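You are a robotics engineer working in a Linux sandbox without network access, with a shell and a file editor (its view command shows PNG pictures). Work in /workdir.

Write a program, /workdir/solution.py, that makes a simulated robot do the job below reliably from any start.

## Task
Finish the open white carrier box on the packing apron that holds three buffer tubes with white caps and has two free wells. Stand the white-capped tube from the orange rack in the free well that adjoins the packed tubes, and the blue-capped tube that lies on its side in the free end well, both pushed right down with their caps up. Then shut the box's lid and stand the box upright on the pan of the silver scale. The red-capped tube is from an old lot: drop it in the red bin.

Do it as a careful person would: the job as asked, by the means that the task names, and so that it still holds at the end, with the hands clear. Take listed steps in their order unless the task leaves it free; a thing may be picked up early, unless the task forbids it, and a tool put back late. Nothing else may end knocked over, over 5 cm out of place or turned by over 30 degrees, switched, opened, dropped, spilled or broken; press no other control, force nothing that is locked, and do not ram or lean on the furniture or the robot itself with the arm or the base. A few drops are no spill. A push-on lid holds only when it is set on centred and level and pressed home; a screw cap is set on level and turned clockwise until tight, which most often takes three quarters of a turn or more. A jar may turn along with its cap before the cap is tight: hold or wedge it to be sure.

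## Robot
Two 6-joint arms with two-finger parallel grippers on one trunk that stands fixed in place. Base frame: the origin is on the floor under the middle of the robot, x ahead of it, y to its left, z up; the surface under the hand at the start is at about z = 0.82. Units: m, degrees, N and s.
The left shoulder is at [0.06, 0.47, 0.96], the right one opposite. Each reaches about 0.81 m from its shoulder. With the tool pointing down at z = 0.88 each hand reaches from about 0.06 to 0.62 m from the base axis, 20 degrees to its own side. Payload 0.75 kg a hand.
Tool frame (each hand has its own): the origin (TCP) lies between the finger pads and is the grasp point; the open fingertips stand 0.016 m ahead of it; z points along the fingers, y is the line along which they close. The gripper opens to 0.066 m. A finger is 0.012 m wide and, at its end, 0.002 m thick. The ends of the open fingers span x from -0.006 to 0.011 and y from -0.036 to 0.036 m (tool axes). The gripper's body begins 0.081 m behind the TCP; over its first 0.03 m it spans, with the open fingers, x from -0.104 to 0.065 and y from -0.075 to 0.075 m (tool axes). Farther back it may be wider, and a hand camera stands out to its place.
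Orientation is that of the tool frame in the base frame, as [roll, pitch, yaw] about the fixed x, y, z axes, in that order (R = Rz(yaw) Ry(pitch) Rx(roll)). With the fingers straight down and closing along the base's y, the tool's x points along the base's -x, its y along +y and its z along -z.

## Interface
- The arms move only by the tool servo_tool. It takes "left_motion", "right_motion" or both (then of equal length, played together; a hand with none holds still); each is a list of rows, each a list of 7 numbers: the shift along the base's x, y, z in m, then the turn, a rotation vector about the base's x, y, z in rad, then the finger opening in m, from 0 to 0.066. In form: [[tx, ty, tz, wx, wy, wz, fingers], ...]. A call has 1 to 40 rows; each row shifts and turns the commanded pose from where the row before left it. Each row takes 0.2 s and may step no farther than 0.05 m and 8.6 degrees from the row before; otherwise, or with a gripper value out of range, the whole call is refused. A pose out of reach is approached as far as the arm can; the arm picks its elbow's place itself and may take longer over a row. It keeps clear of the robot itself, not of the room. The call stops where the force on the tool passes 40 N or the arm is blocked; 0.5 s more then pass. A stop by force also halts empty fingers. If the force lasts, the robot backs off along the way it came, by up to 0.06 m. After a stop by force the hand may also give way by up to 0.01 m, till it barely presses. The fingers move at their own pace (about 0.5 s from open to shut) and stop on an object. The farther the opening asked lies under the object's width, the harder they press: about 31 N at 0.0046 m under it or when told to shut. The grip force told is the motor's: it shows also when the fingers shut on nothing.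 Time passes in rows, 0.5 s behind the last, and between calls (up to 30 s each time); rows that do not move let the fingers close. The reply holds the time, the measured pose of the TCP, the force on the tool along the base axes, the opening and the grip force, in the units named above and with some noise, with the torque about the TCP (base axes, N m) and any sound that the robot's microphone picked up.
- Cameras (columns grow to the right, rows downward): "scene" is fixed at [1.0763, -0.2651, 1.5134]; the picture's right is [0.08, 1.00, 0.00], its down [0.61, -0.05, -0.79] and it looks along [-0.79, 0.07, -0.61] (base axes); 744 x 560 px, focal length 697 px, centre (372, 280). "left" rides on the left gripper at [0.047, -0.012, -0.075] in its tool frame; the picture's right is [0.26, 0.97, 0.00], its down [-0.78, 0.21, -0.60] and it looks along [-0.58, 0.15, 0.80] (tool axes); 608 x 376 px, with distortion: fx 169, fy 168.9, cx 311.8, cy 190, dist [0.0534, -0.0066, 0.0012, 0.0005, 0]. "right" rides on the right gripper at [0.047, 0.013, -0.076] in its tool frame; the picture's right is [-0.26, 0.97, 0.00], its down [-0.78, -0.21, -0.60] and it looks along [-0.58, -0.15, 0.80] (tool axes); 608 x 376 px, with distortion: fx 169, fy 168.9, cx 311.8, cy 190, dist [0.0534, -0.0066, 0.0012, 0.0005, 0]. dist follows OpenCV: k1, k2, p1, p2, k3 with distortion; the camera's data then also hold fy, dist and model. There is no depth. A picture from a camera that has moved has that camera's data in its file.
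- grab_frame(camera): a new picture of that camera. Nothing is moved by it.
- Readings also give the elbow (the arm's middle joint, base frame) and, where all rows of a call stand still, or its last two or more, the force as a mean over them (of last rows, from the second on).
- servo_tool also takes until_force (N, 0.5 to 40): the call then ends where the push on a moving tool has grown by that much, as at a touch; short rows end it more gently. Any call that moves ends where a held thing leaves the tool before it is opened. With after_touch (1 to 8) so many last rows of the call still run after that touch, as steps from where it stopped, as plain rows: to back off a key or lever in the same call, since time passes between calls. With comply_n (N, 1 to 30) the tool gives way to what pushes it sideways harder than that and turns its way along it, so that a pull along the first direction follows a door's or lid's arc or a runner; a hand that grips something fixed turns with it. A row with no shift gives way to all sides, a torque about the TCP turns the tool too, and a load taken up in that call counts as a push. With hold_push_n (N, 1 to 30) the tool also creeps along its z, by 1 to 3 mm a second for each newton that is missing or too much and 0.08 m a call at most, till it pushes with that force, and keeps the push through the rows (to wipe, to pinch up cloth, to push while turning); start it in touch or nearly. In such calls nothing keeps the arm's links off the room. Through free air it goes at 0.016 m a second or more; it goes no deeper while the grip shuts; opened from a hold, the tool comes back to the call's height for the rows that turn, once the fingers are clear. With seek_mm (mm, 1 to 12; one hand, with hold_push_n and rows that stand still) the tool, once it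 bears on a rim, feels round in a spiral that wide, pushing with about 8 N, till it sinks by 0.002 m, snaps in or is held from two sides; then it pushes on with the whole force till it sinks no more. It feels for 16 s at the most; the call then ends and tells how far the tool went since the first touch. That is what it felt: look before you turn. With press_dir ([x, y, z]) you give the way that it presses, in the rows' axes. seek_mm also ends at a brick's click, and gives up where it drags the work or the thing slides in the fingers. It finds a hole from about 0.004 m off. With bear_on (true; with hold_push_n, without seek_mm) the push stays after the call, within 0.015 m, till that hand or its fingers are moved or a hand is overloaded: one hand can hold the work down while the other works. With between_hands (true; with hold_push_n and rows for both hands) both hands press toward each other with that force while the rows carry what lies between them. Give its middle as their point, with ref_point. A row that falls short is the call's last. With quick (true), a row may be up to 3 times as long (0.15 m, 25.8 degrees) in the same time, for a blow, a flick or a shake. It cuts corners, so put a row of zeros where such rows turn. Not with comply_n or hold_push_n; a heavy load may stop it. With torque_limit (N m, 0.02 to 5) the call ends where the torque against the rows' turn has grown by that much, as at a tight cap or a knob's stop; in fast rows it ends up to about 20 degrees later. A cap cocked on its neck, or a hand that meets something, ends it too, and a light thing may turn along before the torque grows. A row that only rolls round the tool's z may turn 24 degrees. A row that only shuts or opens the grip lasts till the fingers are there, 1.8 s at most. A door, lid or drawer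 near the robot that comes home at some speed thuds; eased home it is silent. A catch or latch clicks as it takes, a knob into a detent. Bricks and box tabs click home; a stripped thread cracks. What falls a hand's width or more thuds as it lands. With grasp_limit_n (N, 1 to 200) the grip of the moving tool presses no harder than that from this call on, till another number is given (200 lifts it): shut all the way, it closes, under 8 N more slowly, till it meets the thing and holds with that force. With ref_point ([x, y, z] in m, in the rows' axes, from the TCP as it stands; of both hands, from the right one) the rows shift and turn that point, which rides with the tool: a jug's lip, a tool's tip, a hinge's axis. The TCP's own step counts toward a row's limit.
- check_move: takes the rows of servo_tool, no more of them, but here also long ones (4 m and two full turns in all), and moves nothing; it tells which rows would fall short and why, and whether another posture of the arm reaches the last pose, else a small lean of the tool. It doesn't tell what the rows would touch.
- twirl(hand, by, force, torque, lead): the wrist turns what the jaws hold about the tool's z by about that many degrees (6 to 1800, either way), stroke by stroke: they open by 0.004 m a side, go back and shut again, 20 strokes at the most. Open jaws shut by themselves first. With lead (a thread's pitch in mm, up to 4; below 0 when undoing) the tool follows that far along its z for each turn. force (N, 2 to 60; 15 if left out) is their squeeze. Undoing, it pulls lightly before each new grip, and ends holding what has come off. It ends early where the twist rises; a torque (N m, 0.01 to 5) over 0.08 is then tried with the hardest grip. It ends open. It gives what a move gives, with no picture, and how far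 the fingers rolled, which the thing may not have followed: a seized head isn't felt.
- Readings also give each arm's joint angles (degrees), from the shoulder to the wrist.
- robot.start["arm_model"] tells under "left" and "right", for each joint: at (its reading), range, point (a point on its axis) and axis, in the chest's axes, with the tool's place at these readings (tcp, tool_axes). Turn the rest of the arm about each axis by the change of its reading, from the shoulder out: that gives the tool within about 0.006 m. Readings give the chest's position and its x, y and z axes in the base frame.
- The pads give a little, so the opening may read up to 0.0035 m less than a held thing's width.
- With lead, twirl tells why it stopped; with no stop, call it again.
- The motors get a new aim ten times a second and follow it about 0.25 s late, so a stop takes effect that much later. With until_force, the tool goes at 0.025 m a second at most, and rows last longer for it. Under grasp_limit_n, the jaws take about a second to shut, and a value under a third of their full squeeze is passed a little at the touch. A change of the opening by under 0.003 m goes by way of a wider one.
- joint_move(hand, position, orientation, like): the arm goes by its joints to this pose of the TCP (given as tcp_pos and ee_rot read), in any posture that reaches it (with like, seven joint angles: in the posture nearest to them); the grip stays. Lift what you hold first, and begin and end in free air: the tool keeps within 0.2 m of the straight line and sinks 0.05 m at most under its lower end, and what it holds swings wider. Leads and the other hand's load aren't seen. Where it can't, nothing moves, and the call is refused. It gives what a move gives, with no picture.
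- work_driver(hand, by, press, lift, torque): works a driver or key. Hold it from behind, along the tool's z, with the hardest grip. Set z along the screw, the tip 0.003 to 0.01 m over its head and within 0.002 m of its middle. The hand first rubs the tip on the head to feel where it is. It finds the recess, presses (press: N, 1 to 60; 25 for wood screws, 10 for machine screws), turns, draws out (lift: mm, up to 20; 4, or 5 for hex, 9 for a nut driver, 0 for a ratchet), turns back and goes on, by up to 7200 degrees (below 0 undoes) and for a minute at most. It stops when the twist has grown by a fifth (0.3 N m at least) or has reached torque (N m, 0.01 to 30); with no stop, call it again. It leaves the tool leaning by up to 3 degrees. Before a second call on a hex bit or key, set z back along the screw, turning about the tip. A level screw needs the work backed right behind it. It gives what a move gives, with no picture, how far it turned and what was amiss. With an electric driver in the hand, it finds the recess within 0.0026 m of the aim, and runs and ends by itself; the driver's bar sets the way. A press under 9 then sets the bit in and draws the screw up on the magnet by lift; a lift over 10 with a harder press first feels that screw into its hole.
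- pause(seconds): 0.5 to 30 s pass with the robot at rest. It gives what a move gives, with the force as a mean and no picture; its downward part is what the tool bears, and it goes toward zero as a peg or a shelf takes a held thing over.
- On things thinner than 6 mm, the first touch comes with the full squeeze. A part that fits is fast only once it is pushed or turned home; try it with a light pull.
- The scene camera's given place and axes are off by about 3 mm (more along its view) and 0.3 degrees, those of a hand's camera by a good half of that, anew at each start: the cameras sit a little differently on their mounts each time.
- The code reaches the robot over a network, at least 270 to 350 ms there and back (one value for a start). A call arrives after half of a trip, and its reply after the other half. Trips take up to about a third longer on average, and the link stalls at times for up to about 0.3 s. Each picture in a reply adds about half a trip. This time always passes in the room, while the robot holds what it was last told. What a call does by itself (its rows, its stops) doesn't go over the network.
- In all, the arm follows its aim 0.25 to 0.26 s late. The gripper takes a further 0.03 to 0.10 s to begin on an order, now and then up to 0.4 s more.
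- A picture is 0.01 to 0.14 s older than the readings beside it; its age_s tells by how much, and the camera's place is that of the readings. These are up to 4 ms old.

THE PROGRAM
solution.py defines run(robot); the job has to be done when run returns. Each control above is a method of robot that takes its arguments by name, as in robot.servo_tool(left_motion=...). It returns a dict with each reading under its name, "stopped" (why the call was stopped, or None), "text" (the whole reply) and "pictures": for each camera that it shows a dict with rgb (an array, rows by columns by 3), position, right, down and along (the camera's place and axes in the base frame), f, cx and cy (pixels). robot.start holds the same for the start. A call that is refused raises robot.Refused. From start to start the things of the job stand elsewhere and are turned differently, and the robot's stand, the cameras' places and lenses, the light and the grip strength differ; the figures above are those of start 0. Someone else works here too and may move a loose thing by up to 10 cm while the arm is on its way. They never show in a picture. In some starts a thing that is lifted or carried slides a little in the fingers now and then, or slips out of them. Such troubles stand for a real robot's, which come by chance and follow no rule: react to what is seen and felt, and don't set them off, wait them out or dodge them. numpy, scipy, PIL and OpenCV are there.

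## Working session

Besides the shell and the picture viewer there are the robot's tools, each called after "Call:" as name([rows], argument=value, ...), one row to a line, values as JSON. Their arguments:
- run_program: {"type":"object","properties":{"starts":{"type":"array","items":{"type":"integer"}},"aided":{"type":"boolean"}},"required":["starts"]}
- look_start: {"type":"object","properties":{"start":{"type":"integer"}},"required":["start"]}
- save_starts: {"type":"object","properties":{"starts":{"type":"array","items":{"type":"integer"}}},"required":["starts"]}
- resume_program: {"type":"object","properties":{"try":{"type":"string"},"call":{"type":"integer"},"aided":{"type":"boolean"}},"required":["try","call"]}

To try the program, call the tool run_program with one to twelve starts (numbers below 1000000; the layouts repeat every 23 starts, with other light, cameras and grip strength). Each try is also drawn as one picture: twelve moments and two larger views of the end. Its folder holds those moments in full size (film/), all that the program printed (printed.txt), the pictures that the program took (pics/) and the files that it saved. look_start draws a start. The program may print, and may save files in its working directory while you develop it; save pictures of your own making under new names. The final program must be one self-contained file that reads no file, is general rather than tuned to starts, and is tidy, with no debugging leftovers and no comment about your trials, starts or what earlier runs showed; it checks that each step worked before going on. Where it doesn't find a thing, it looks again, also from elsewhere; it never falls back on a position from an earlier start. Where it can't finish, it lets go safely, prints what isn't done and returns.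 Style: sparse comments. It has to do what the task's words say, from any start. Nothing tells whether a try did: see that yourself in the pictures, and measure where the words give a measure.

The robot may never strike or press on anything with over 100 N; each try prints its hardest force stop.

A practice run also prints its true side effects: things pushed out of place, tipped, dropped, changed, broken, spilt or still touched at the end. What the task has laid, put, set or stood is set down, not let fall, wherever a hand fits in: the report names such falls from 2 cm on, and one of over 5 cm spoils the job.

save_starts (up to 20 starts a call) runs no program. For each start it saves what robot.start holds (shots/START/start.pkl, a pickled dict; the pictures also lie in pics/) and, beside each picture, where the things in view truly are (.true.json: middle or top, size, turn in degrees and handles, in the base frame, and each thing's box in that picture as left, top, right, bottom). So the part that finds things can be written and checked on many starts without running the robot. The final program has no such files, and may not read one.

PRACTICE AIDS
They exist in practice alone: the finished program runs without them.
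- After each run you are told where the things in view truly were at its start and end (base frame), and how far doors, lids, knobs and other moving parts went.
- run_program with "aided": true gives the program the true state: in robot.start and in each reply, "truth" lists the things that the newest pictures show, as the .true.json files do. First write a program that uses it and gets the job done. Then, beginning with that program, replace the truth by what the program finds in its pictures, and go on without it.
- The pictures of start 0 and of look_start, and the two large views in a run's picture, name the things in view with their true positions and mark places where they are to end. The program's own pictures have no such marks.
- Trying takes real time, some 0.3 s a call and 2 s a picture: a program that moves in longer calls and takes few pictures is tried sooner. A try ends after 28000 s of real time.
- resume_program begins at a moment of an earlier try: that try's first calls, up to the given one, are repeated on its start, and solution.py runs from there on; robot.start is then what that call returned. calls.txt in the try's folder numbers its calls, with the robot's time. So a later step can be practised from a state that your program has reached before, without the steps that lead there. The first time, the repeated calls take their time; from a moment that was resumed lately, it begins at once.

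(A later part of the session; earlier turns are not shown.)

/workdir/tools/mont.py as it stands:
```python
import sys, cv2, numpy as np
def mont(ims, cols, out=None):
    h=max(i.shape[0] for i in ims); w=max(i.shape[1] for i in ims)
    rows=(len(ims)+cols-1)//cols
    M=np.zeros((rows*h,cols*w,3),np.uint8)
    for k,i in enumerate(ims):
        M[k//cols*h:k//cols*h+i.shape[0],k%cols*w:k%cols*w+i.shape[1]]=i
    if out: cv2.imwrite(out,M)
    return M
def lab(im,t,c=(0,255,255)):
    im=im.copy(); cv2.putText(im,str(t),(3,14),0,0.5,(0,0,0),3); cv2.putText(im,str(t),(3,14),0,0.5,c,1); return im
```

View /workdir/v/box.png

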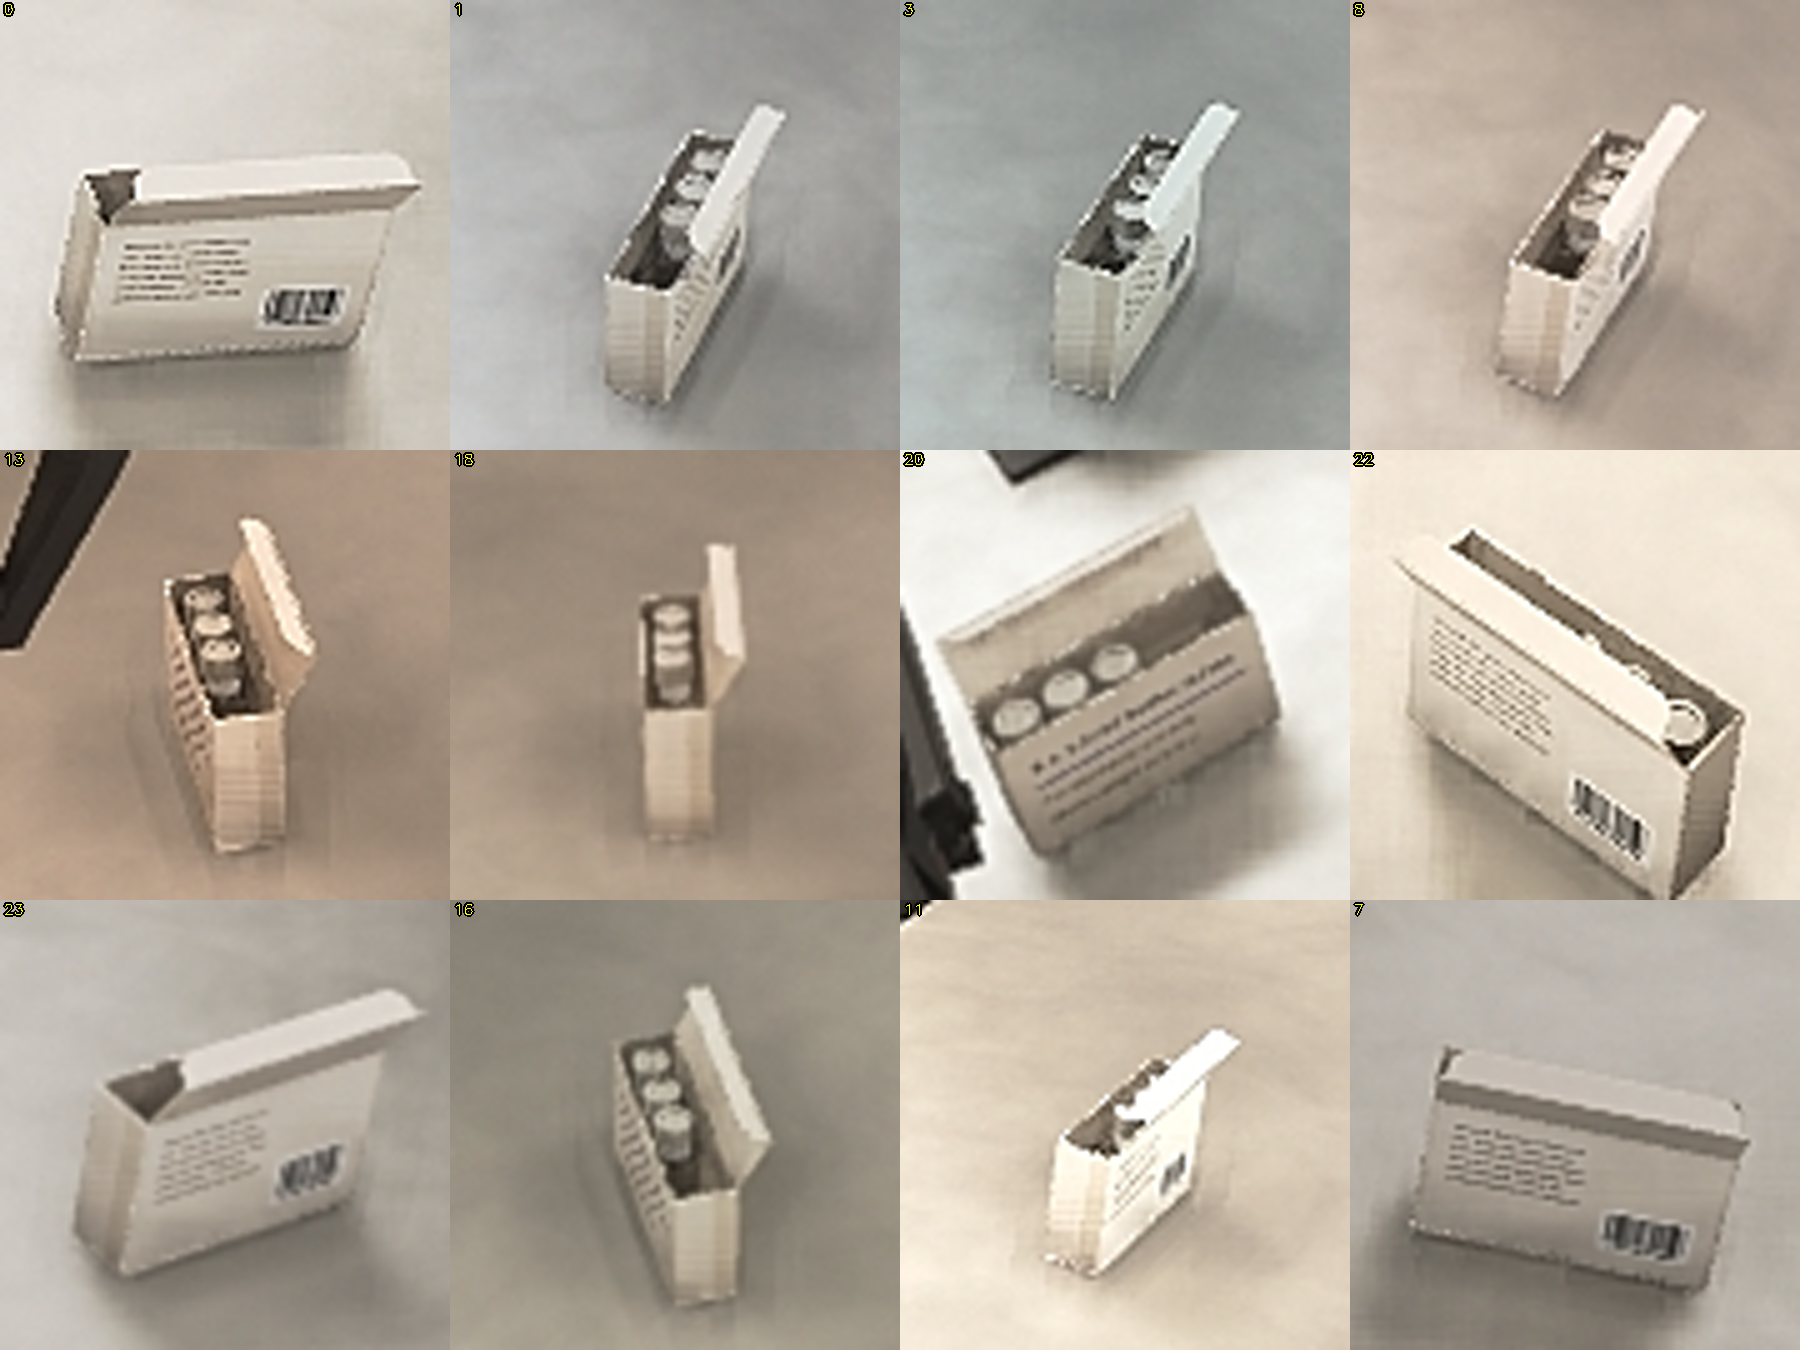

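```bash
cd /workdir; cat > tools/err0.py <<'E'
import json,pickle,sys,cv2
import numpy as np
from scipy.spatial.transform import Rotation as Rot
def ray(p,uv):
    uv=np.asarray(uv,float).reshape(-1,1,2)
    K=np.array([[p['f'],0,p['cx']],[0,p.get('fy',p['f']),p['cy']],[0,0,1]])
    n=cv2.undistortPoints(uv,K,np.asarray(p.get('dist',np.zeros(5)))).reshape(-1,2)
    d=np.c_[n,np.ones(len(n))]@np.array([p['right'],p['down'],p['along']])
    return d/np.linalg.norm(d,axis=1)[:,None]
for i in range(0,40,2):
    s=pickle.load(open(f'shots/{i}/start.pkl','rb'))
    o=str(i)
    for c in ('scene','left','right'):
        p=s['pictures'][c]
        T=[t for t in json.load(open(f'shots/{i}/pics/000_{c}.true.json'))['things'] if 'box' in t and ('tube' in t['name'] or 'button' in t['name'] or 'lid' in t['name'])]
        if len(T)<3: o+=' | -'; continue
        a=ray(p,[[(t['box'][0]+t['box'][2])/2,(t['box'][1]+t['box'][3])/2] for t in T])
        b=np.array([t['centre'] for t in T])-p['position']; b/=np.linalg.norm(b,axis=1)[:,None]
        r,e=Rot.align_vectors(b,a)
        o+=f' | {c} n{len(T)} {np.degrees(r.as_rotvec()).round(1)} res {np.degrees(e/len(T)**.5):.2f}'
    print(o)
E
python3 tools/err0.py; python3 -c "
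import sys,json; sys.path.insert(0,'tools')
from mont import *
im=cv2.imread('shots/0/pics/000_scene.png')
a=cv2.resize(im[0:200,300:660],None,fx=3,fy=3,interpolation=cv2.INTER_CUBIC)
im=cv2.imread('shots/11/pics/000_scene.png')
b=cv2.resize(im[260:460,0:360],None,fx=3,fy=3,interpolation=cv2.INTER_CUBIC)
g=lambda x:(255*(x/255.)**.55).astype(np.uint8)
mont([g(a),g(cv2.resize(cv2.imread('shots/2/pics/000_scene.png')[80:280,100:460],None,fx=3,fy=3))],1,'v/a.png')
"
```

```text
0 | scene n6 [-0.6 -0.  -0.7] res 0.15 | left n6 [0.7 0.3 3.6] res 0.75 | right n9 [-3.5 -1.4  5.6] res 1.59
2 | scene n9 [ 0.1 -0.  -0.4] res 0.23 | left n6 [-0.8  0.3  4. ] res 0.94 | right n8 [-0.1  0.9  1. ] res 0.66
4 | scene n9 [-0.1 -0.2 -0.4] res 0.27 | left n6 [-1.7  2.4 -1.3] res 0.83 | right n8 [-4.3  0.2  0.1] res 1.83
6 | scene n6 [-0.1  0.1 -0.3] res 0.15 | left n7 [-1.4  3.8  1. ] res 0.77 | right n8 [ 0.4  0.8 -0.9] res 0.97
8 | scene n9 [-0.3  0.4 -0.5] res 0.39 | left n7 [-3.2  3.3  0.4] res 0.84 | right n7 [-3.7 -0.   1.8] res 0.71
10 | scene n9 [-0.4  0.1  0. ] res 0.23 | left n6 [ 0.4 -0.2  2.2] res 0.94 | right n6 [-3.8 -2.1  2.5] res 1.75
12 | scene n6 [ 0.  -0.1 -0. ] res 0.15 | left n6 [-1.   0.9  2.2] res 0.69 | right n7 [-1.6 -2.   3.8] res 1.58
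14 | scene n7 [-0.4  0.2  0.2] res 0.26 | left n6 [3.9 0.7 0.6] res 0.97 | right n8 [-0.4 -1.6  1.4] res 0.68
16 | scene n8 [-0.2  0.   0.3] res 0.26 | left n6 [-5.8  0.6  1.1] res 0.88 | -
18 | scene n8 [-0.2  0.1 -0. ] res 0.40 | left n8 [-3.5  1.3  1.4] res 1.16 | right n8 [-2.9  0.7  0.9] res 1.07
20 | scene n7 [-0.3  0.4  0.3] res 0.28 | left n4 [-2.8  1.1 -0.3] res 0.36 | -
22 | scene n7 [-0.  -0.5 -0.7] res 0.32 | left n6 [-6.4  2.9  4.1] res 0.99 | right n8 [ 0.   0.8 -1.3] res 1.36
24 | scene n8 [-0.1 -0.2  0.2] res 0.29 | left n5 [-3.3  1.8  3.6] res 0.82 | -
26 | scene n6 [ 0.2 -0.   0.1] res 0.17 | left n6 [ 0.7 -0.8  0.7] res 0.80 | right n8 [-2.4  2.9  1.3] res 1.08
28 | scene n9 [-0.2 -0.3  0.4] res 0.36 | left n6 [-1.7  2.3  3.6] res 0.87 | right n9 [-2.5 -0.6  0.5] res 0.98
30 | scene n9 [-0.5 -0.2  0.3] res 0.32 | left n6 [ 0.3 -1.   2.1] res 0.84 | right n8 [-0.9 -0.3  2.3] res 1.17
32 | scene n6 [-0.4  0.2 -0.3] res 0.19 | left n7 [-2.6  2.   2.1] res 0.86 | right n7 [0.6 0.5 0.8] res 0.74
34 | scene n6 [-0.6 -0.1 -0.2] res 0.16 | left n7 [0.7 3.4 1.7] res 1.13 | right n6 [ 4.7  1.5 -0.8] res 1.47
36 | scene n9 [-0.3 -0.4  0.1] res 0.36 | left n6 [ 1.8 -2.1  1.4] res 0.95 | right n7 [-3.6 -0.1  2.5] res 0.82
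38 | scene n7 [-0.5 -0.3  0.2] res 0.31 | left n6 [-2.6  1.3 -3. ] res 1.09 | -
```

View /workdir/v/a.png

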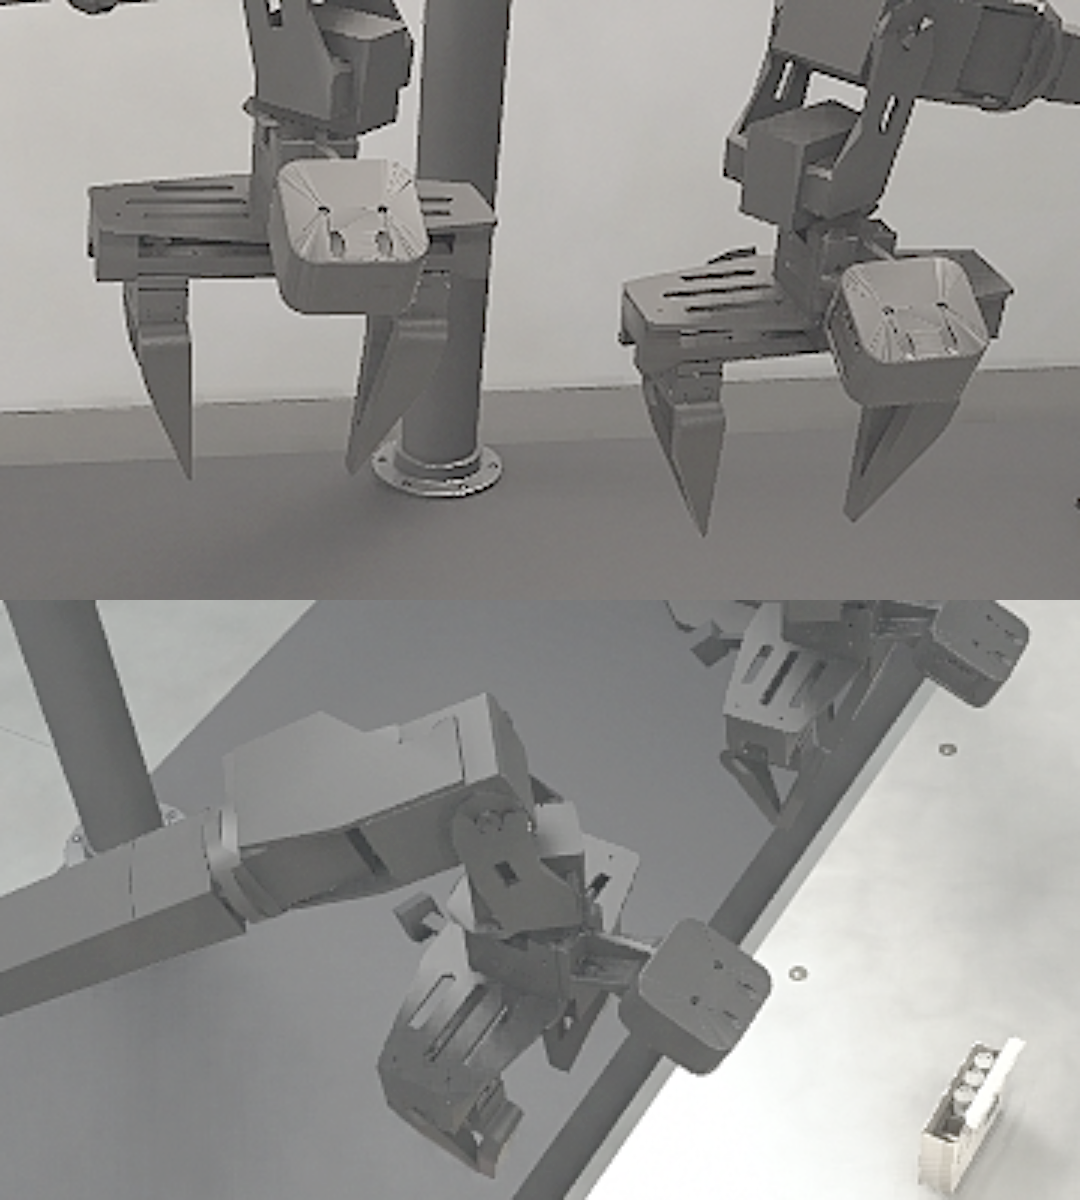

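```bash
cd /workdir; cat > solution.py <<'E'
import numpy as np, pickle, os, sys, time
from scipy.spatial.transform import Rotation as Rot
def R_of(r,h): return Rot.from_euler('xyz',r[h+'_ee_rot'],degrees=True).as_matrix()
def P_of(r,h): return np.array(r[h+'_tcp_pos'])
def tool(yaw,tilt):
    """fingers lean by tilt toward heading yaw, camera beneath"""
    return Rot.from_euler('z',yaw,degrees=True).as_matrix()@Rot.from_euler('y',-tilt,degrees=True).as_matrix()@np.diag([-1.,1,-1])
def run(robot):
    print(os.getcwd(), os.listdir('.'), sys.path)
    log=[]; st={'r':robot.start}
    def go(h,p,R,g,tag=''):
        r=st['r']; d=np.array(p)-P_of(r,h); w=Rot.from_matrix(R@R_of(r,h).T).as_rotvec()
        n=int(max(np.linalg.norm(d)/.03,np.degrees(np.linalg.norm(w))/8,1))+1
        t=time.time()
        r=robot.servo_tool(**{h+'_motion':[list(d/n)+list(w/n)+[g]]*n})
        st['r']=r; log.append((tag,r))
        print(tag,'err',((P_of(r,h)-p)*1000).round(1),np.degrees(Rot.from_matrix(R_of(r,h)@R.T).as_rotvec()).round(1),r['time_s'],list(r['pictures']),r['stopped'],round(time.time()-t,2))
        return r
    r=go('left',[.38,.08,.96],tool(0,0),.066,'a'); print(r['text']); print([k for k in r])
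    r=robot.servo_tool(left_motion=[[0,0,0,0,0,0,.066]]); print(r['text'])
    r=robot.servo_tool(left_motion=[[0,0,0,0,0,0,.066]]); print(P_of(r,'left'))
    r=robot.grab_frame(camera='left'); print(r['text'],[k for k in r]); log.append(('g',r))
    print(robot.check_move(left_motion=[[.5,0,0,0,0,0,.066]])['text'])
    go('left',[.41,.07,.93],tool(0,0),.066,'b')
    go('left',[.44,.06,.94],tool(0,-15),.066,'c')
    go('left',[.40,.06,.93],tool(-50,30),.066,'d')
    go('left',[.40,.06,.93],tool(-50,30),.0,'e')
    go('left',[.33,.1,.95],tool(0,0),.0,'e')
    go('right',[.33,-.04,.97],tool(70,50),.066,'f')
    go('right',[.33,-.04,.97],tool(70,50),.0,'f')
    go('left',[.33,.1,.95],tool(-90,0),.03,'e')
    r=robot.grab_frame(camera='right'); log.append(('g',r))
    pickle.dump(log,open('log.pkl','wb'))
E
```

```text
(no output)
```

Call:
run_program(starts=[0], aided=true)

```text
start 0: the program ran to its end; ended at 22 s after 14 calls; force stops 0; side effects: none; picture: runs/003_start0/film.png
truly, at the start (base frame, m): packed small tube middle [0.636, -0.112, 0.846], turned -90.0 degrees; fourth well of the carrier box in dial pocket 3 top [0.4, 0.065, 0.822], turned -90.0 degrees; loose small tube middle [0.433, -0.073, 0.826], turned 0.0 degrees; last well of the carrier box in dial pocket 3 top [0.4, 0.05, 0.822], turned -90.0 degrees; box lid middle [0.417, 0.08, 0.883], turned to 120.0 degrees (shut 0.0, open 115.0); carrier box middle [0.4, 0.08, 0.845], turned -90.0 degrees; check scale pan top [0.368, -0.18, 0.838], turned -90.0 degrees; red-capped old-lot tube middle [0.53, -0.331, 0.83], turned -101.0 degrees; reject bin middle [0.351, -0.458, 0.855], turned 18.0 degrees; packed small tube middle [0.4, 0.08, 0.845], turned -16.0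 degrees; packed small tube middle [0.4, 0.095, 0.845], turned -53.0 degrees; packed small tube middle [0.4, 0.11, 0.845], turned -90.0 degrees; check scale tare button middle [0.292, -0.225, 0.839], slid to -0.0 (shut 0.0, open 0.002); check scale middle [0.35, -0.18, 0.829], turned -90.0 degrees; box lid middle [0.567, 0.0, 0.889], turned to 120.0 degrees (shut 0.0, open 115.0); carrier box middle [0.55, 0.0, 0.851], turned -90.0 degrees
truly, at the end (base frame, m): packed small tube middle [0.636, -0.112, 0.846], turned -90.0 degrees; fourth well of the carrier box in dial pocket 3 top [0.4, 0.065, 0.822], turned -90.0 degrees; loose small tube middle [0.433, -0.073, 0.826], turned 0.0 degrees; last well of the carrier box in dial pocket 3 top [0.4, 0.05, 0.822], turned -90.0 degrees; box lid middle [0.417, 0.08, 0.883], turned to 120.0 degrees (shut 0.0, open 115.0); carrier box middle [0.4, 0.08, 0.845], turned -90.0 degrees; check scale pan top [0.368, -0.18, 0.838], turned -90.0 degrees; red-capped old-lot tube middle [0.53, -0.331, 0.83], turned -101.0 degrees; reject bin middle [0.351, -0.458, 0.855], turned 18.0 degrees; packed small tube middle [0.4, 0.11, 0.845], turned -90.0 degrees; packed small tube middle [0.4, 0.095, 0.845], turned -53.0 degrees; packed small tube middle [0.4, 0.08, 0.845], turned -16.0 degrees; check scale middle [0.35, -0.18, 0.829], turned -90.0 degrees; check scale tare button middle [0.292, -0.225, 0.839], slid to -0.0 (shut 0.0, open 0.002); box lid middle [0.567, 0.0, 0.889], turned to 120.0 degrees (shut 0.0, open 115.0); carrier box middle [0.55, 0.0, 0.851], turned -90.0 degrees
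truly, parts that move: box lid turns from 0 (shut) to 115 (open) degrees: 120 at the start, 120 to 120 on the way, 120 at the end; check scale tare button slides from 0 (shut) to 2 (open) mm: -0 at the start, -0 to -0 on the way, -0 at the end; box lid turns from 0 (shut) to 115 (open) degrees: 120 at the start, 120 to 120 on the way, 120 at the end
angles: [50.8, 29.6, 0.0, 64.6, 0.1, 84.9, 51.0]
left_elbow: [0.1856, 0.3155, 1.1923]
right_tcp_pos: [0.3094, -0.1716, 1.1245]
right_ee_rot: [-179.6, -0.6, -180.0]
right_ft_force: [-0.9, -0.1, 0.0]
right_wrist_torque: [-0.01, -0.09, -0.02]
right_grip_width: 0.0659
right_grip_force: 0.1
right_joint angles: [50.0, 8.1, 0.0, 67.3, 0.2, 105.3, 50.0]
right_elbow: [0.1288, -0.3929, 1.247]
left joints allow a turn about the tool's z of: [220.0, -120.0]
chest position: [-0.0, 0.0001, 0.9599]
chest axes: [[1.0, 0.0, 0.0], [0.0, 1.0, 0.0], [0.0, 0.0, 1.0]]
['stopped', 'text', 'time_s', 'left_tcp_pos', 'left_ee_rot', 'left_ft_force', 'left_wrist_torque', 'left_grip_width', 'left_grip_force', 'left_joint angles', 'left_elbow', 'right_tcp_pos', 'right_ee_rot', 'right_ft_force', 'right_wrist_torque', 'right_grip_width', 'right_grip_force', 'right_joint angles', 'right_elbow', "left joints allow a turn about the tool's z of", 'chest position', 'chest axes', 'truth', 'pictures']
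time_s: 2.9
left_tcp_pos: [0.3776, 0.0808, 0.9689]
left_ee_rot: [-179.3, 0.5, -179.7]
left_ft_force: [1.8, -3.2, 7.2]
left_mean force: [2.6, -4.06, 6.84]
left_wrist_torque: [0.23, 0.24, 0.05]
left_grip_width: 0.0659
left_grip_force: 0.0
left_joint angles: [50.8, 29.6, 0.0, 64.7, 0.1, 84.8, 51.0]
left_elbow: [0.1868, 0.3155, 1.1924]
right_tcp_pos: [0.3094, -0.1716, 1.1245]
right_ee_rot: [-179.6, -0.6, -180.0]
right_ft_force: [0.1, -0.3, 0.2]
right_mean force: [-0.23, 0.08, 0.09]
right_wrist_torque: [0.01, -0.1, -0.03]
right_grip_width: 0.0659
right_grip_force: 0.0
right_joint angles: [50.0, 8.1, 0.0, 67.3, 0.2, 105.3, 50.0]
right_elbow: [0.1288, -0.3929, 1.247]
left joints allow a turn about the tool's z of: [220.0, -120.0]
chest position: [-0.0, 0.0001, 0.9599]
chest axes: [[1.0, 0.0, 0.0], [0.0, 1.0, 0.0], [0.0, 0.0, 1.0]]
[0.3776 0.0809 0.9685]
taken ['stopped', 'text', 'taken', 'truth', 'pictures']
left hand would fall short: row 1 (row 1: the arm is stretched; short by 0.399 m and 0.0 degrees; no clear posture reaches the last pose from here)
b err [-2.5  2.7 -6.2] [ 0.3  0.7 -0.2] 5.9 [] None 1.43
c err [-5.9  2.4 -8.8] [ 0.2 -3.6  0.2] 7.3 [] None 2.11
d err [  1.8   0.7 -11.2] [ 1.2  1.5 -0.2] 10.0 [] None 3.39
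e err [-0.1 -0.9  0.4] [-0.3  0.2 -0.5] 11.2 [] None 1.65
e err [-1.2  0.4 15.9] [ 0.7 -2.3 -0.4] 13.6 [] None 3.28
f err [-2.3 -0.1  6.6] [0.4 0.3 1.2] 16.6 [] None 2.81
f err [ 2.3 -2.  -1.4] [ 0.1  0.2 -0.3] 17.8 [] None 1.92
e err [ 0.   0.9 -0.8] [0.6 1.2 0.1] 21.2 [] None 2.73
```

```bash
cd /workdir; ls -R runs/003_start0 | head -40; head -3 runs/003_start0/printed.txt; cat runs/003_start0/calls.txt | cut -c1-200; python3 -c "
import sys,json; sys.path.insert(0,'tools')
from mont import *
import glob
f=sorted(glob.glob('runs/003_start0/pics/*.png'))
print(f)
mont([cv2.resize(cv2.imread(x),None,fx=2,fy=2,interpolation=cv2.INTER_CUBIC) for x in f[-2:]],1,'v/a.png')
"
```

```text
runs/003_start0:
calls.txt
film
film.png
log.pkl
pics
printed.txt
solution.py

runs/003_start0/film:
00_0s.png
01_0s.png
02_6s.png
03_6s.png
04_6s.png
05_11s.png
06_11s.png
07_17s.png
08_17s.png
09_17s.png
10_22s.png
11_22s.png

runs/003_start0/pics:
000_left.json
000_left.png
000_right.json
000_right.png
000_scene.json
000_scene.png
004_left.json
004_left.png
017_right.json
017_right.png
a err [-2.8  0.7  9.6] [-0.7 -0.5  0.3] 1.9 [] None 2.27
time_s: 1.9
1 1.9 s servo_tool
2 2.9 s servo_tool
3 4.0 s servo_tool
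4 4.2 s grab_frame
5 4.7 s check_move
6 5.9 s servo_tool
7 7.3 s servo_tool
8 10.0 s servo_tool
9 11.2 s servo_tool
10 13.6 s servo_tool
11 16.6 s servo_tool
12 17.8 s servo_tool
13 21.2 s servo_tool
14 21.5 s grab_frame
['runs/003_start0/pics/000_left.png', 'runs/003_start0/pics/000_right.png', 'runs/003_start0/pics/000_scene.png', 'runs/003_start0/pics/004_left.png', 'runs/003_start0/pics/017_right.png']
```

View /workdir/v/a.png

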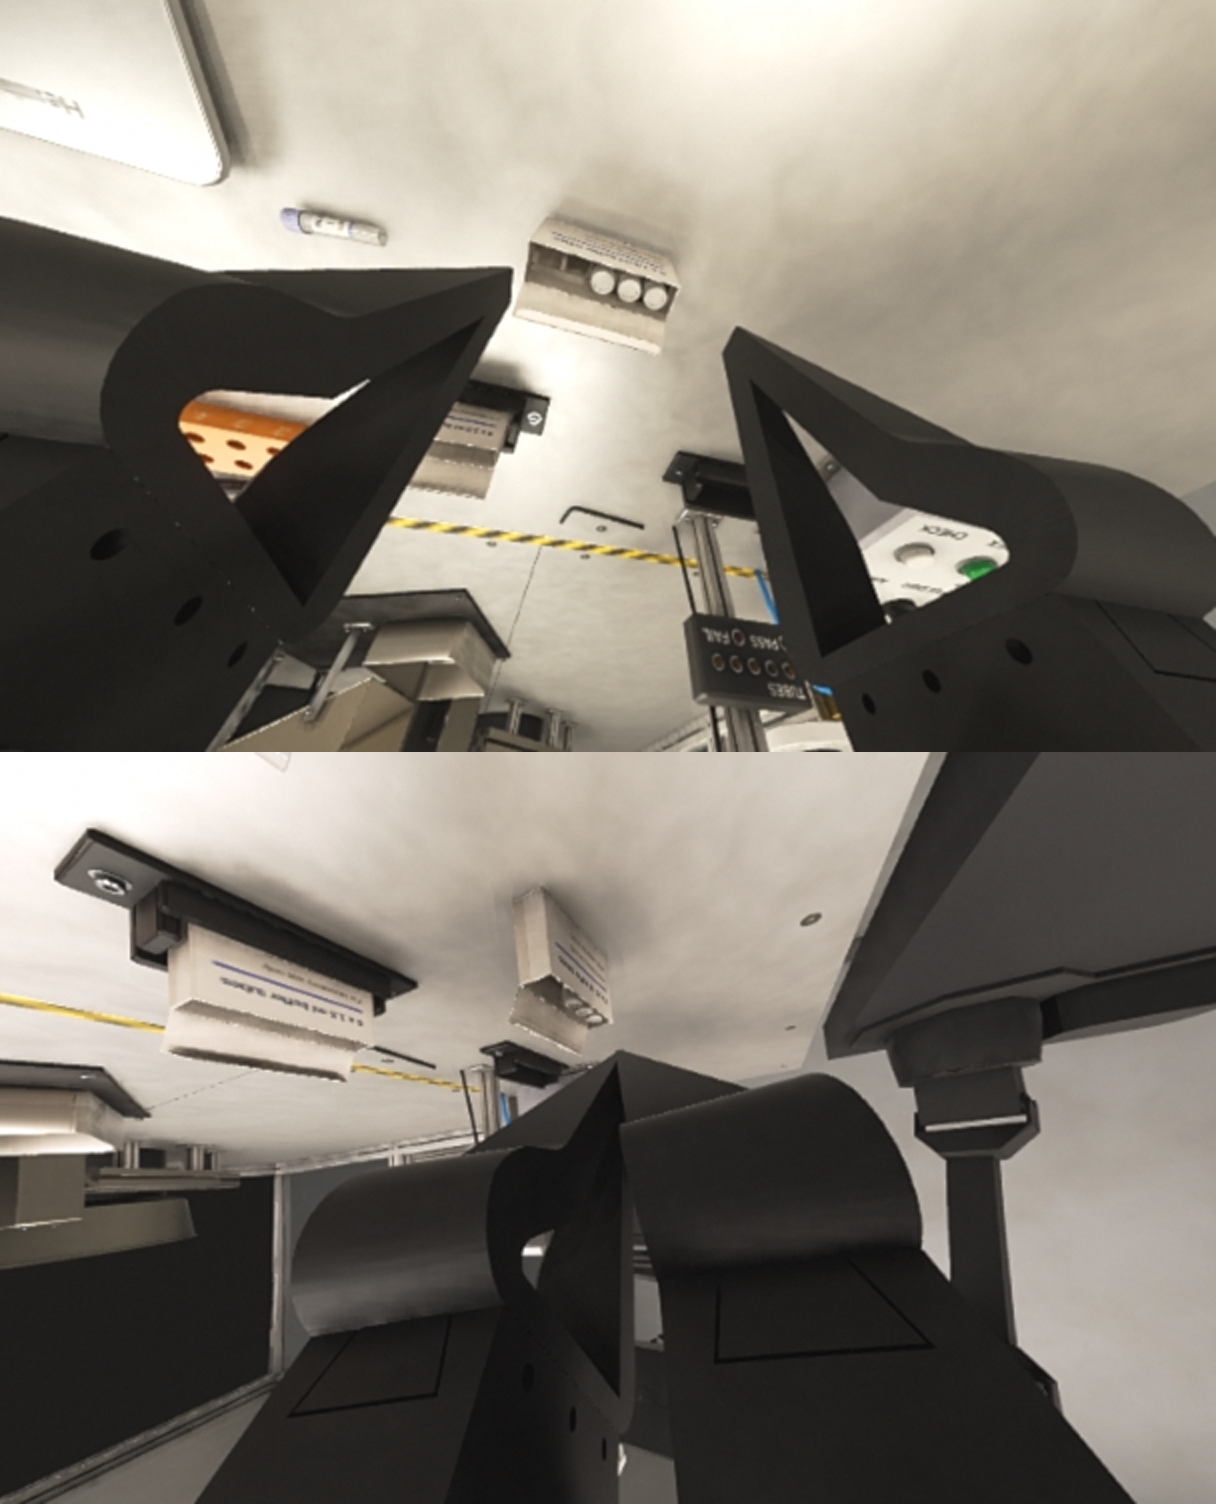

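```bash
cd /workdir; cat > tools/dev.py <<'E'
import numpy as np, pickle, cv2
from scipy.spatial.transform import Rotation as Rot
np.set_printoptions(suppress=True,linewidth=170,precision=4)
def R_of(r,h): return Rot.from_euler('xyz',r[h+'_ee_rot'],degrees=True).as_matrix()
def P_of(r,h): return np.array(r[h+'_tcp_pos'])
def rot(a,d): return Rot.from_euler(a,d,degrees=True).as_matrix()
def tool(yaw,tilt,roll=0):
    return rot('z',yaw)@rot('y',-tilt)@np.diag([-1.,1,-1])@rot('z',roll)
def rv(R): return Rot.from_matrix(R).as_rotvec()
class Kin:
    J=[0,1,3,4,5,6]
    def __init__(s,start,h):
        m=start['arm_model'][h]; c=np.array(start['chest position'])
        s.q0=np.radians(m['at'])[s.J]; s.pt=np.array(m['point'])[s.J]+c; s.ax=np.array(m['axis'])[s.J]
        s.ax/=np.linalg.norm(s.ax,axis=1)[:,None]
        s.p0=np.array(m['tcp'])+c; s.R0=Rot.from_matrix(np.array(m['tool_axes']).T).as_matrix(); s.rng=np.radians(m['range'])[s.J]
    def fk(s,q):
        R=np.eye(3); t=np.zeros(3); A=[];Pt=[]
        for i in range(6):
            A.append(R@s.ax[i]); Pt.append(R@s.pt[i]+t)
            Ri=cv2.Rodrigues(s.ax[i]*(q[i]-s.q0[i]))[0]
            t=R@(s.pt[i]-Ri@s.pt[i])+t; R=R@Ri
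        p=R@s.p0+t; A=np.array(A)
        return p,R@s.R0,np.vstack([np.cross(A,p-np.array(Pt)).T,A.T])
    def ik(s,p,R,q):
        q=q.copy()
        for _ in range(60):
            pp,RR,J=s.fk(q); e=np.r_[p-pp,rv(R@RR.T)]
            if np.abs(e).max()<1e-6: break
            d=np.linalg.solve(J.T@J+1e-5*np.eye(6),J.T@e); q+=d*min(1,.3/np.abs(d).max())
        return q,np.linalg.norm(e[:3])
def Q_of(r,h): return np.radians(r[h+'_joint angles'])[Kin.J]
class Dev:
    def __init__(s,robot):
        s.robot=robot; s.r=robot.start; s.log=[('start',robot.start,None)]
        s.cmd={h:[P_of(s.r,h),R_of(s.r,h),s.r[h+'_grip_width']] for h in('left','right')}
        s.truth=robot.start.get('truth')
    def rows(s,h,p,R,g,v=.03,n=None):
        c=s.cmd[h]; p=c[0] if p is None else np.array(p,float); R=c[1] if R is None else R; g=c[2] if g is None else g
        d=p-c[0]; w=rv(R@c[1].T)
        n=n or int(max(np.linalg.norm(d)/v,np.degrees(np.linalg.norm(w))/8))+1
        s.cmd[h]=[p,R,g]
        return [[float(x) for x in list(d/n)+list(w/n)+[g]]]*n
    def send(s,h,rows,tag='',quiet=False,**kw):
        r=s.r=s.robot.servo_tool(**{h+'_motion':rows},**kw); p,R,g=s.cmd[h]
        s.log.append((tag,r,(h,p,R)))
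        if not quiet: print(tag,h,P_of(r,h),'err',((P_of(r,h)-p)*1000).round(1),np.degrees(rv(R_of(r,h)@R.T)).round(1),'F',r[h+'_ft_force'],'g',r[h+'_grip_width'],r[h+'_grip_force'],r['stopped'] or '')
        return r
    def go(s,h,p=None,R=None,g=None,tag='',v=.03,n=None,**kw):
        return s.send(h,s.rows(h,p,R,g,v,n),tag,**kw)
    def step(s,h,d,**kw): return s.go(h,s.cmd[h][0]+np.array(d),**kw)
    def pic(s,c,tag=''):
        r=s.robot.grab_frame(camera=c); s.log.append((tag,r,None)); s.truth=r.get('truth'); return r['pictures'][c]
    def save(s): pickle.dump(s.log,open('log.pkl','wb'))
E
cat > solution.py <<'E'
import sys; sys.path.insert(0,'/workdir/tools')
from dev import *
def run(robot):
    d=Dev(robot)
    d.go('left',[.41,.07,.915],tool(0,0),.066); d.pic('left')
    d.go('left',[.43,.06,.93],tool(0,-15),.066); d.pic('left')
    d.go('left',[.39,.08,.90],tool(0,30),.066); d.pic('left')
    d.go('left',[.35,.13,.93],tool(-90,0),.066); d.pic('left')
    d.go('left',[.35,.10,.95],tool(0,0),.066)
    d.go('right',[.35,.0,.99],tool(90,55),.066); d.pic('right'); 
    d.go('left',[.35,.10,.95],tool(0,0),.0); d.pic('right'); 
    d.go('left',[.35,.10,.95],tool(-90,0),.0); d.pic('right')
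    d.go('left',[.3,.25,1.05],tool(0,0),.066)
    d.go('right',[.4,.06,.94],tool(60,45),.03); d.pic('right')
    for ax in range(3):
        for s in [1]*5+[-1]*10+[1]*5:
            d.step('right',np.eye(3)[ax]*.002*s,tag='step')
    d.save()
E
```

```text
(no output)
```

Call:
run_program(starts=[0])

```text
start 0: the program ran to its end; ended at 90 s after 78 calls; force stops 0; side effects: none; picture: runs/004_start0/film.png
truly, at the start (base frame, m): packed small tube middle [0.636, -0.112, 0.846], turned -90.0 degrees; fourth well of the carrier box in dial pocket 3 top [0.4, 0.065, 0.822], turned -90.0 degrees; loose small tube middle [0.433, -0.073, 0.826], turned 0.0 degrees; last well of the carrier box in dial pocket 3 top [0.4, 0.05, 0.822], turned -90.0 degrees; box lid middle [0.417, 0.08, 0.883], turned to 120.0 degrees (shut 0.0, open 115.0); carrier box middle [0.4, 0.08, 0.845], turned -90.0 degrees; check scale pan top [0.368, -0.18, 0.838], turned -90.0 degrees; red-capped old-lot tube middle [0.53, -0.331, 0.83], turned -101.0 degrees; reject bin middle [0.351, -0.458, 0.855], turned 18.0 degrees; packed small tube middle [0.4, 0.08, 0.845], turned -16.0 degrees; packed small tube middle [0.4, 0.095, 0.845], turned -53.0 degrees; packed small tube middle [0.4, 0.11, 0.845], turned -90.0 degrees; check scale tare button middle [0.292, -0.225, 0.839], slid to -0.0 (shut 0.0, open 0.002); check scale middle [0.35, -0.18, 0.829], turned -90.0 degrees; box lid middle [0.567, 0.0, 0.889], turned to 120.0 degrees (shut 0.0, open 115.0); carrier box middle [0.55, 0.0, 0.851], turned -90.0 degrees
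truly, at the end (base frame, m): packed small tube middle [0.636, -0.112, 0.846], turned -90.0 degrees; fourth well of the carrier box in dial pocket 3 top [0.402, 0.068, 0.822], turned -89.0 degrees; loose small tube middle [0.433, -0.073, 0.826], turned 0.0 degrees; last well of the carrier box in dial pocket 3 top [0.402, 0.053, 0.822], turned -89.0 degrees; box lid middle [0.406, 0.084, 0.883], turned to 64.4 degrees (shut 0.0, open 115.0); carrier box middle [0.402, 0.083, 0.845], turned -89.0 degrees; check scale pan top [0.368, -0.18, 0.838], turned -90.0 degrees; red-capped old-lot tube middle [0.53, -0.331, 0.83], turned -101.0 degrees; reject bin middle [0.351, -0.458, 0.855], turned 18.0 degrees; packed small tube middle [0.402, 0.083, 0.845], turned -15.0 degrees; packed small tube middle [0.402, 0.098, 0.845], turned -52.0 degrees; packed small tube middle [0.402, 0.113, 0.845], turned -87.0 degrees; carrier box middle [0.55, 0.0, 0.851], turned -90.0 degrees; box lid middle [0.567, 0.0, 0.889], turned to 120.0 degrees (shut 0.0, open 115.0); check scale middle [0.35, -0.18, 0.829], turned -90.0 degrees; check scale tare button middle [0.292, -0.225, 0.839], slid to -0.0 (shut 0.0, open 0.002)
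truly, parts that move: box lid turns from 0 (shut) to 115 (open) degrees: 120 at the start, 120 to 120 on the way, 120 at the end; check scale tare button slides from 0 (shut) to 2 (open) mm: -0 at the start, -0 to -0 on the way, -0 at the end; box lid turns from 0 (shut) to 115 (open) degrees: 120 at the start, 120 to 120 on the way, 120 at the end; top drawer slides from 0 (shut) to 340 (open) mm: 0 at the start, 0 to 0 on the way, 0 at the end; box lid turns from 0 (shut) to 115 (open) degrees: 56.3 at the start, 56.3 to 56.3 on the way, 56.3 at the end; box lid turns from 0 (shut) to 115 (open) degrees: 57 at the start, 57 to 57.4 on the way, 57.4 at the end; box lid turns from 0 (shut) to 115 (open) degrees: 64.4 at the start, 64.4 to 64.4 on the way, 64.4 at the end; check button slides from 0 (shut) to 4 (open) mm: -0 at the start, -0 to -0 on the way, -0 at the end
-1.3  1.8  0.5] F [-2.5, -5.0, -6.7] g 0.0301 0.1 
step right [0.3988 0.0498 0.9232] err [ -1.2  -6.2 -16.8] [-0.9  1.6  0.5] F [-3.9, -7.6, -4.3] g 0.0301 0.0 
step right [0.3984 0.0513 0.9253] err [ -1.6  -6.7 -14.7] [-0.8  1.6  0.4] F [-4.6, -8.0, -5.2] g 0.0301 0.0 
step right [0.3984 0.0539 0.9291] err [ -1.6  -6.1 -10.9] [-0.5  1.4  0.4] F [-7.6, -11.2, -3.5] g 0.0301 0.0 
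step right [0.3983 0.0545 0.9304] err [ -1.7  -5.5 -11.6] [-0.5  1.4  0.4] F [-4.3, -6.8, -2.4] g 0.0301 0.1 
step right [0.398  0.0541 0.9304] err [ -2.   -5.9 -13.6] [-0.7  1.5  0.4] F [-5.0, -8.8, -3.7] g 0.0301 0.1 
step right [0.3978 0.0547 0.9314] err [ -2.2  -5.3 -14.6] [-0.7  1.5  0.5] F [-5.1, -9.3, -3.8] g 0.0301 0.0 
step right [0.3978 0.055  0.9326] err [ -2.2  -5.  -15.4] [-0.8  1.6  0.5] F [-5.2, -7.7, -4.2] g 0.0301 0.1 
step right [0.3977 0.055  0.9332] err [ -2.3  -5.  -16.8] [-0.9  1.6  0.6] F [-4.8, -7.2, -4.5] g 0.0301 0.2 
step right [0.3978 0.0552 0.9336] err [ -2.2  -4.8 -14.4] [-0.9  1.6  0.6] F [-2.4, -4.3, -3.2] g 0.0301 0.2 
step right [0.3977 0.0555 0.934 ] err [ -2.3  -4.5 -12. ] [-0.8  1.4  0.5] F [-0.5, -0.5, 0.1] g 0.0301 0.1 
step right [0.3982 0.0562 0.9347] err [-1.8 -3.8 -9.3] [-0.6  1.4  0.5] F [3.7, 4.5, 1.5] g 0.0301 0.1 
step right [0.3984 0.0569 0.9355] err [-1.6 -3.1 -6.5] [-0.2  1.2  0.5] F [5.6, 7.2, 2.4] g 0.0301 0.0 
step right [0.3986 0.0569 0.9352] err [-1.4 -3.1 -4.8] [-0.1  1.2  0.5] F [5.2, 7.2, 3.1] g 0.0301 0.1 
step right [0.3985 0.0565 0.9338] err [-1.5 -3.5 -4.2] [-0.1  1.1  0.4] F [4.8, 7.0, 4.4] g 0.0301 0.1 
step right [0.3985 0.0567 0.9337] err [-1.5 -3.3 -2.3] [0.1 1.  0.5] F [3.4, 4.1, 4.2] g 0.0301 0.1 
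step right [0.3984 0.0568 0.9326] err [-1.6 -3.2 -1.4] [0.1 1.  0.6] F [2.8, 5.1, 5.0] g 0.0301 0.1 
step right [0.3988 0.0571 0.9327] err [-1.2 -2.9  0.7] [0.3 0.8 0.5] F [1.0, 3.5, 5.6] g 0.0301 0.0 
step right [0.3984 0.0567 0.9314] err [-1.6 -3.3  1.4] [0.3 0.8 0.6] F [2.4, 3.5, 4.4] g 0.0301 0.0 
step right [0.3984 0.0566 0.931 ] err [-1.6 -3.4 -1. ] [0.3 0.8 0.6] F [0.6, 0.2, 2.6] g 0.0301 0.0 
step right [0.3981 0.0563 0.9304] err [-1.9 -3.7 -3.6] [0.1 0.9 0.6] F [-5.7, -8.1, 0.1] g 0.0301 0.1 
step right [0.3979 0.0555 0.9298] err [-2.1 -4.5 -6.2] [-0.2  1.1  0.6] F [-4.2, -6.3, -0.3] g 0.0301 0.2 
step right [0.3977 0.0551 0.9294] err [-2.3 -4.9 -8.6] [-0.3  1.3  0.5] F [-6.0, -9.3, -1.8] g 0.0301 0.0 
step right [0.3972 0.0549 0.9293] err [ -2.8  -5.1 -10.7] [-0.5  1.4  0.6] F [-6.8, -10.0, -3.8] g 0.0301 0.0
```

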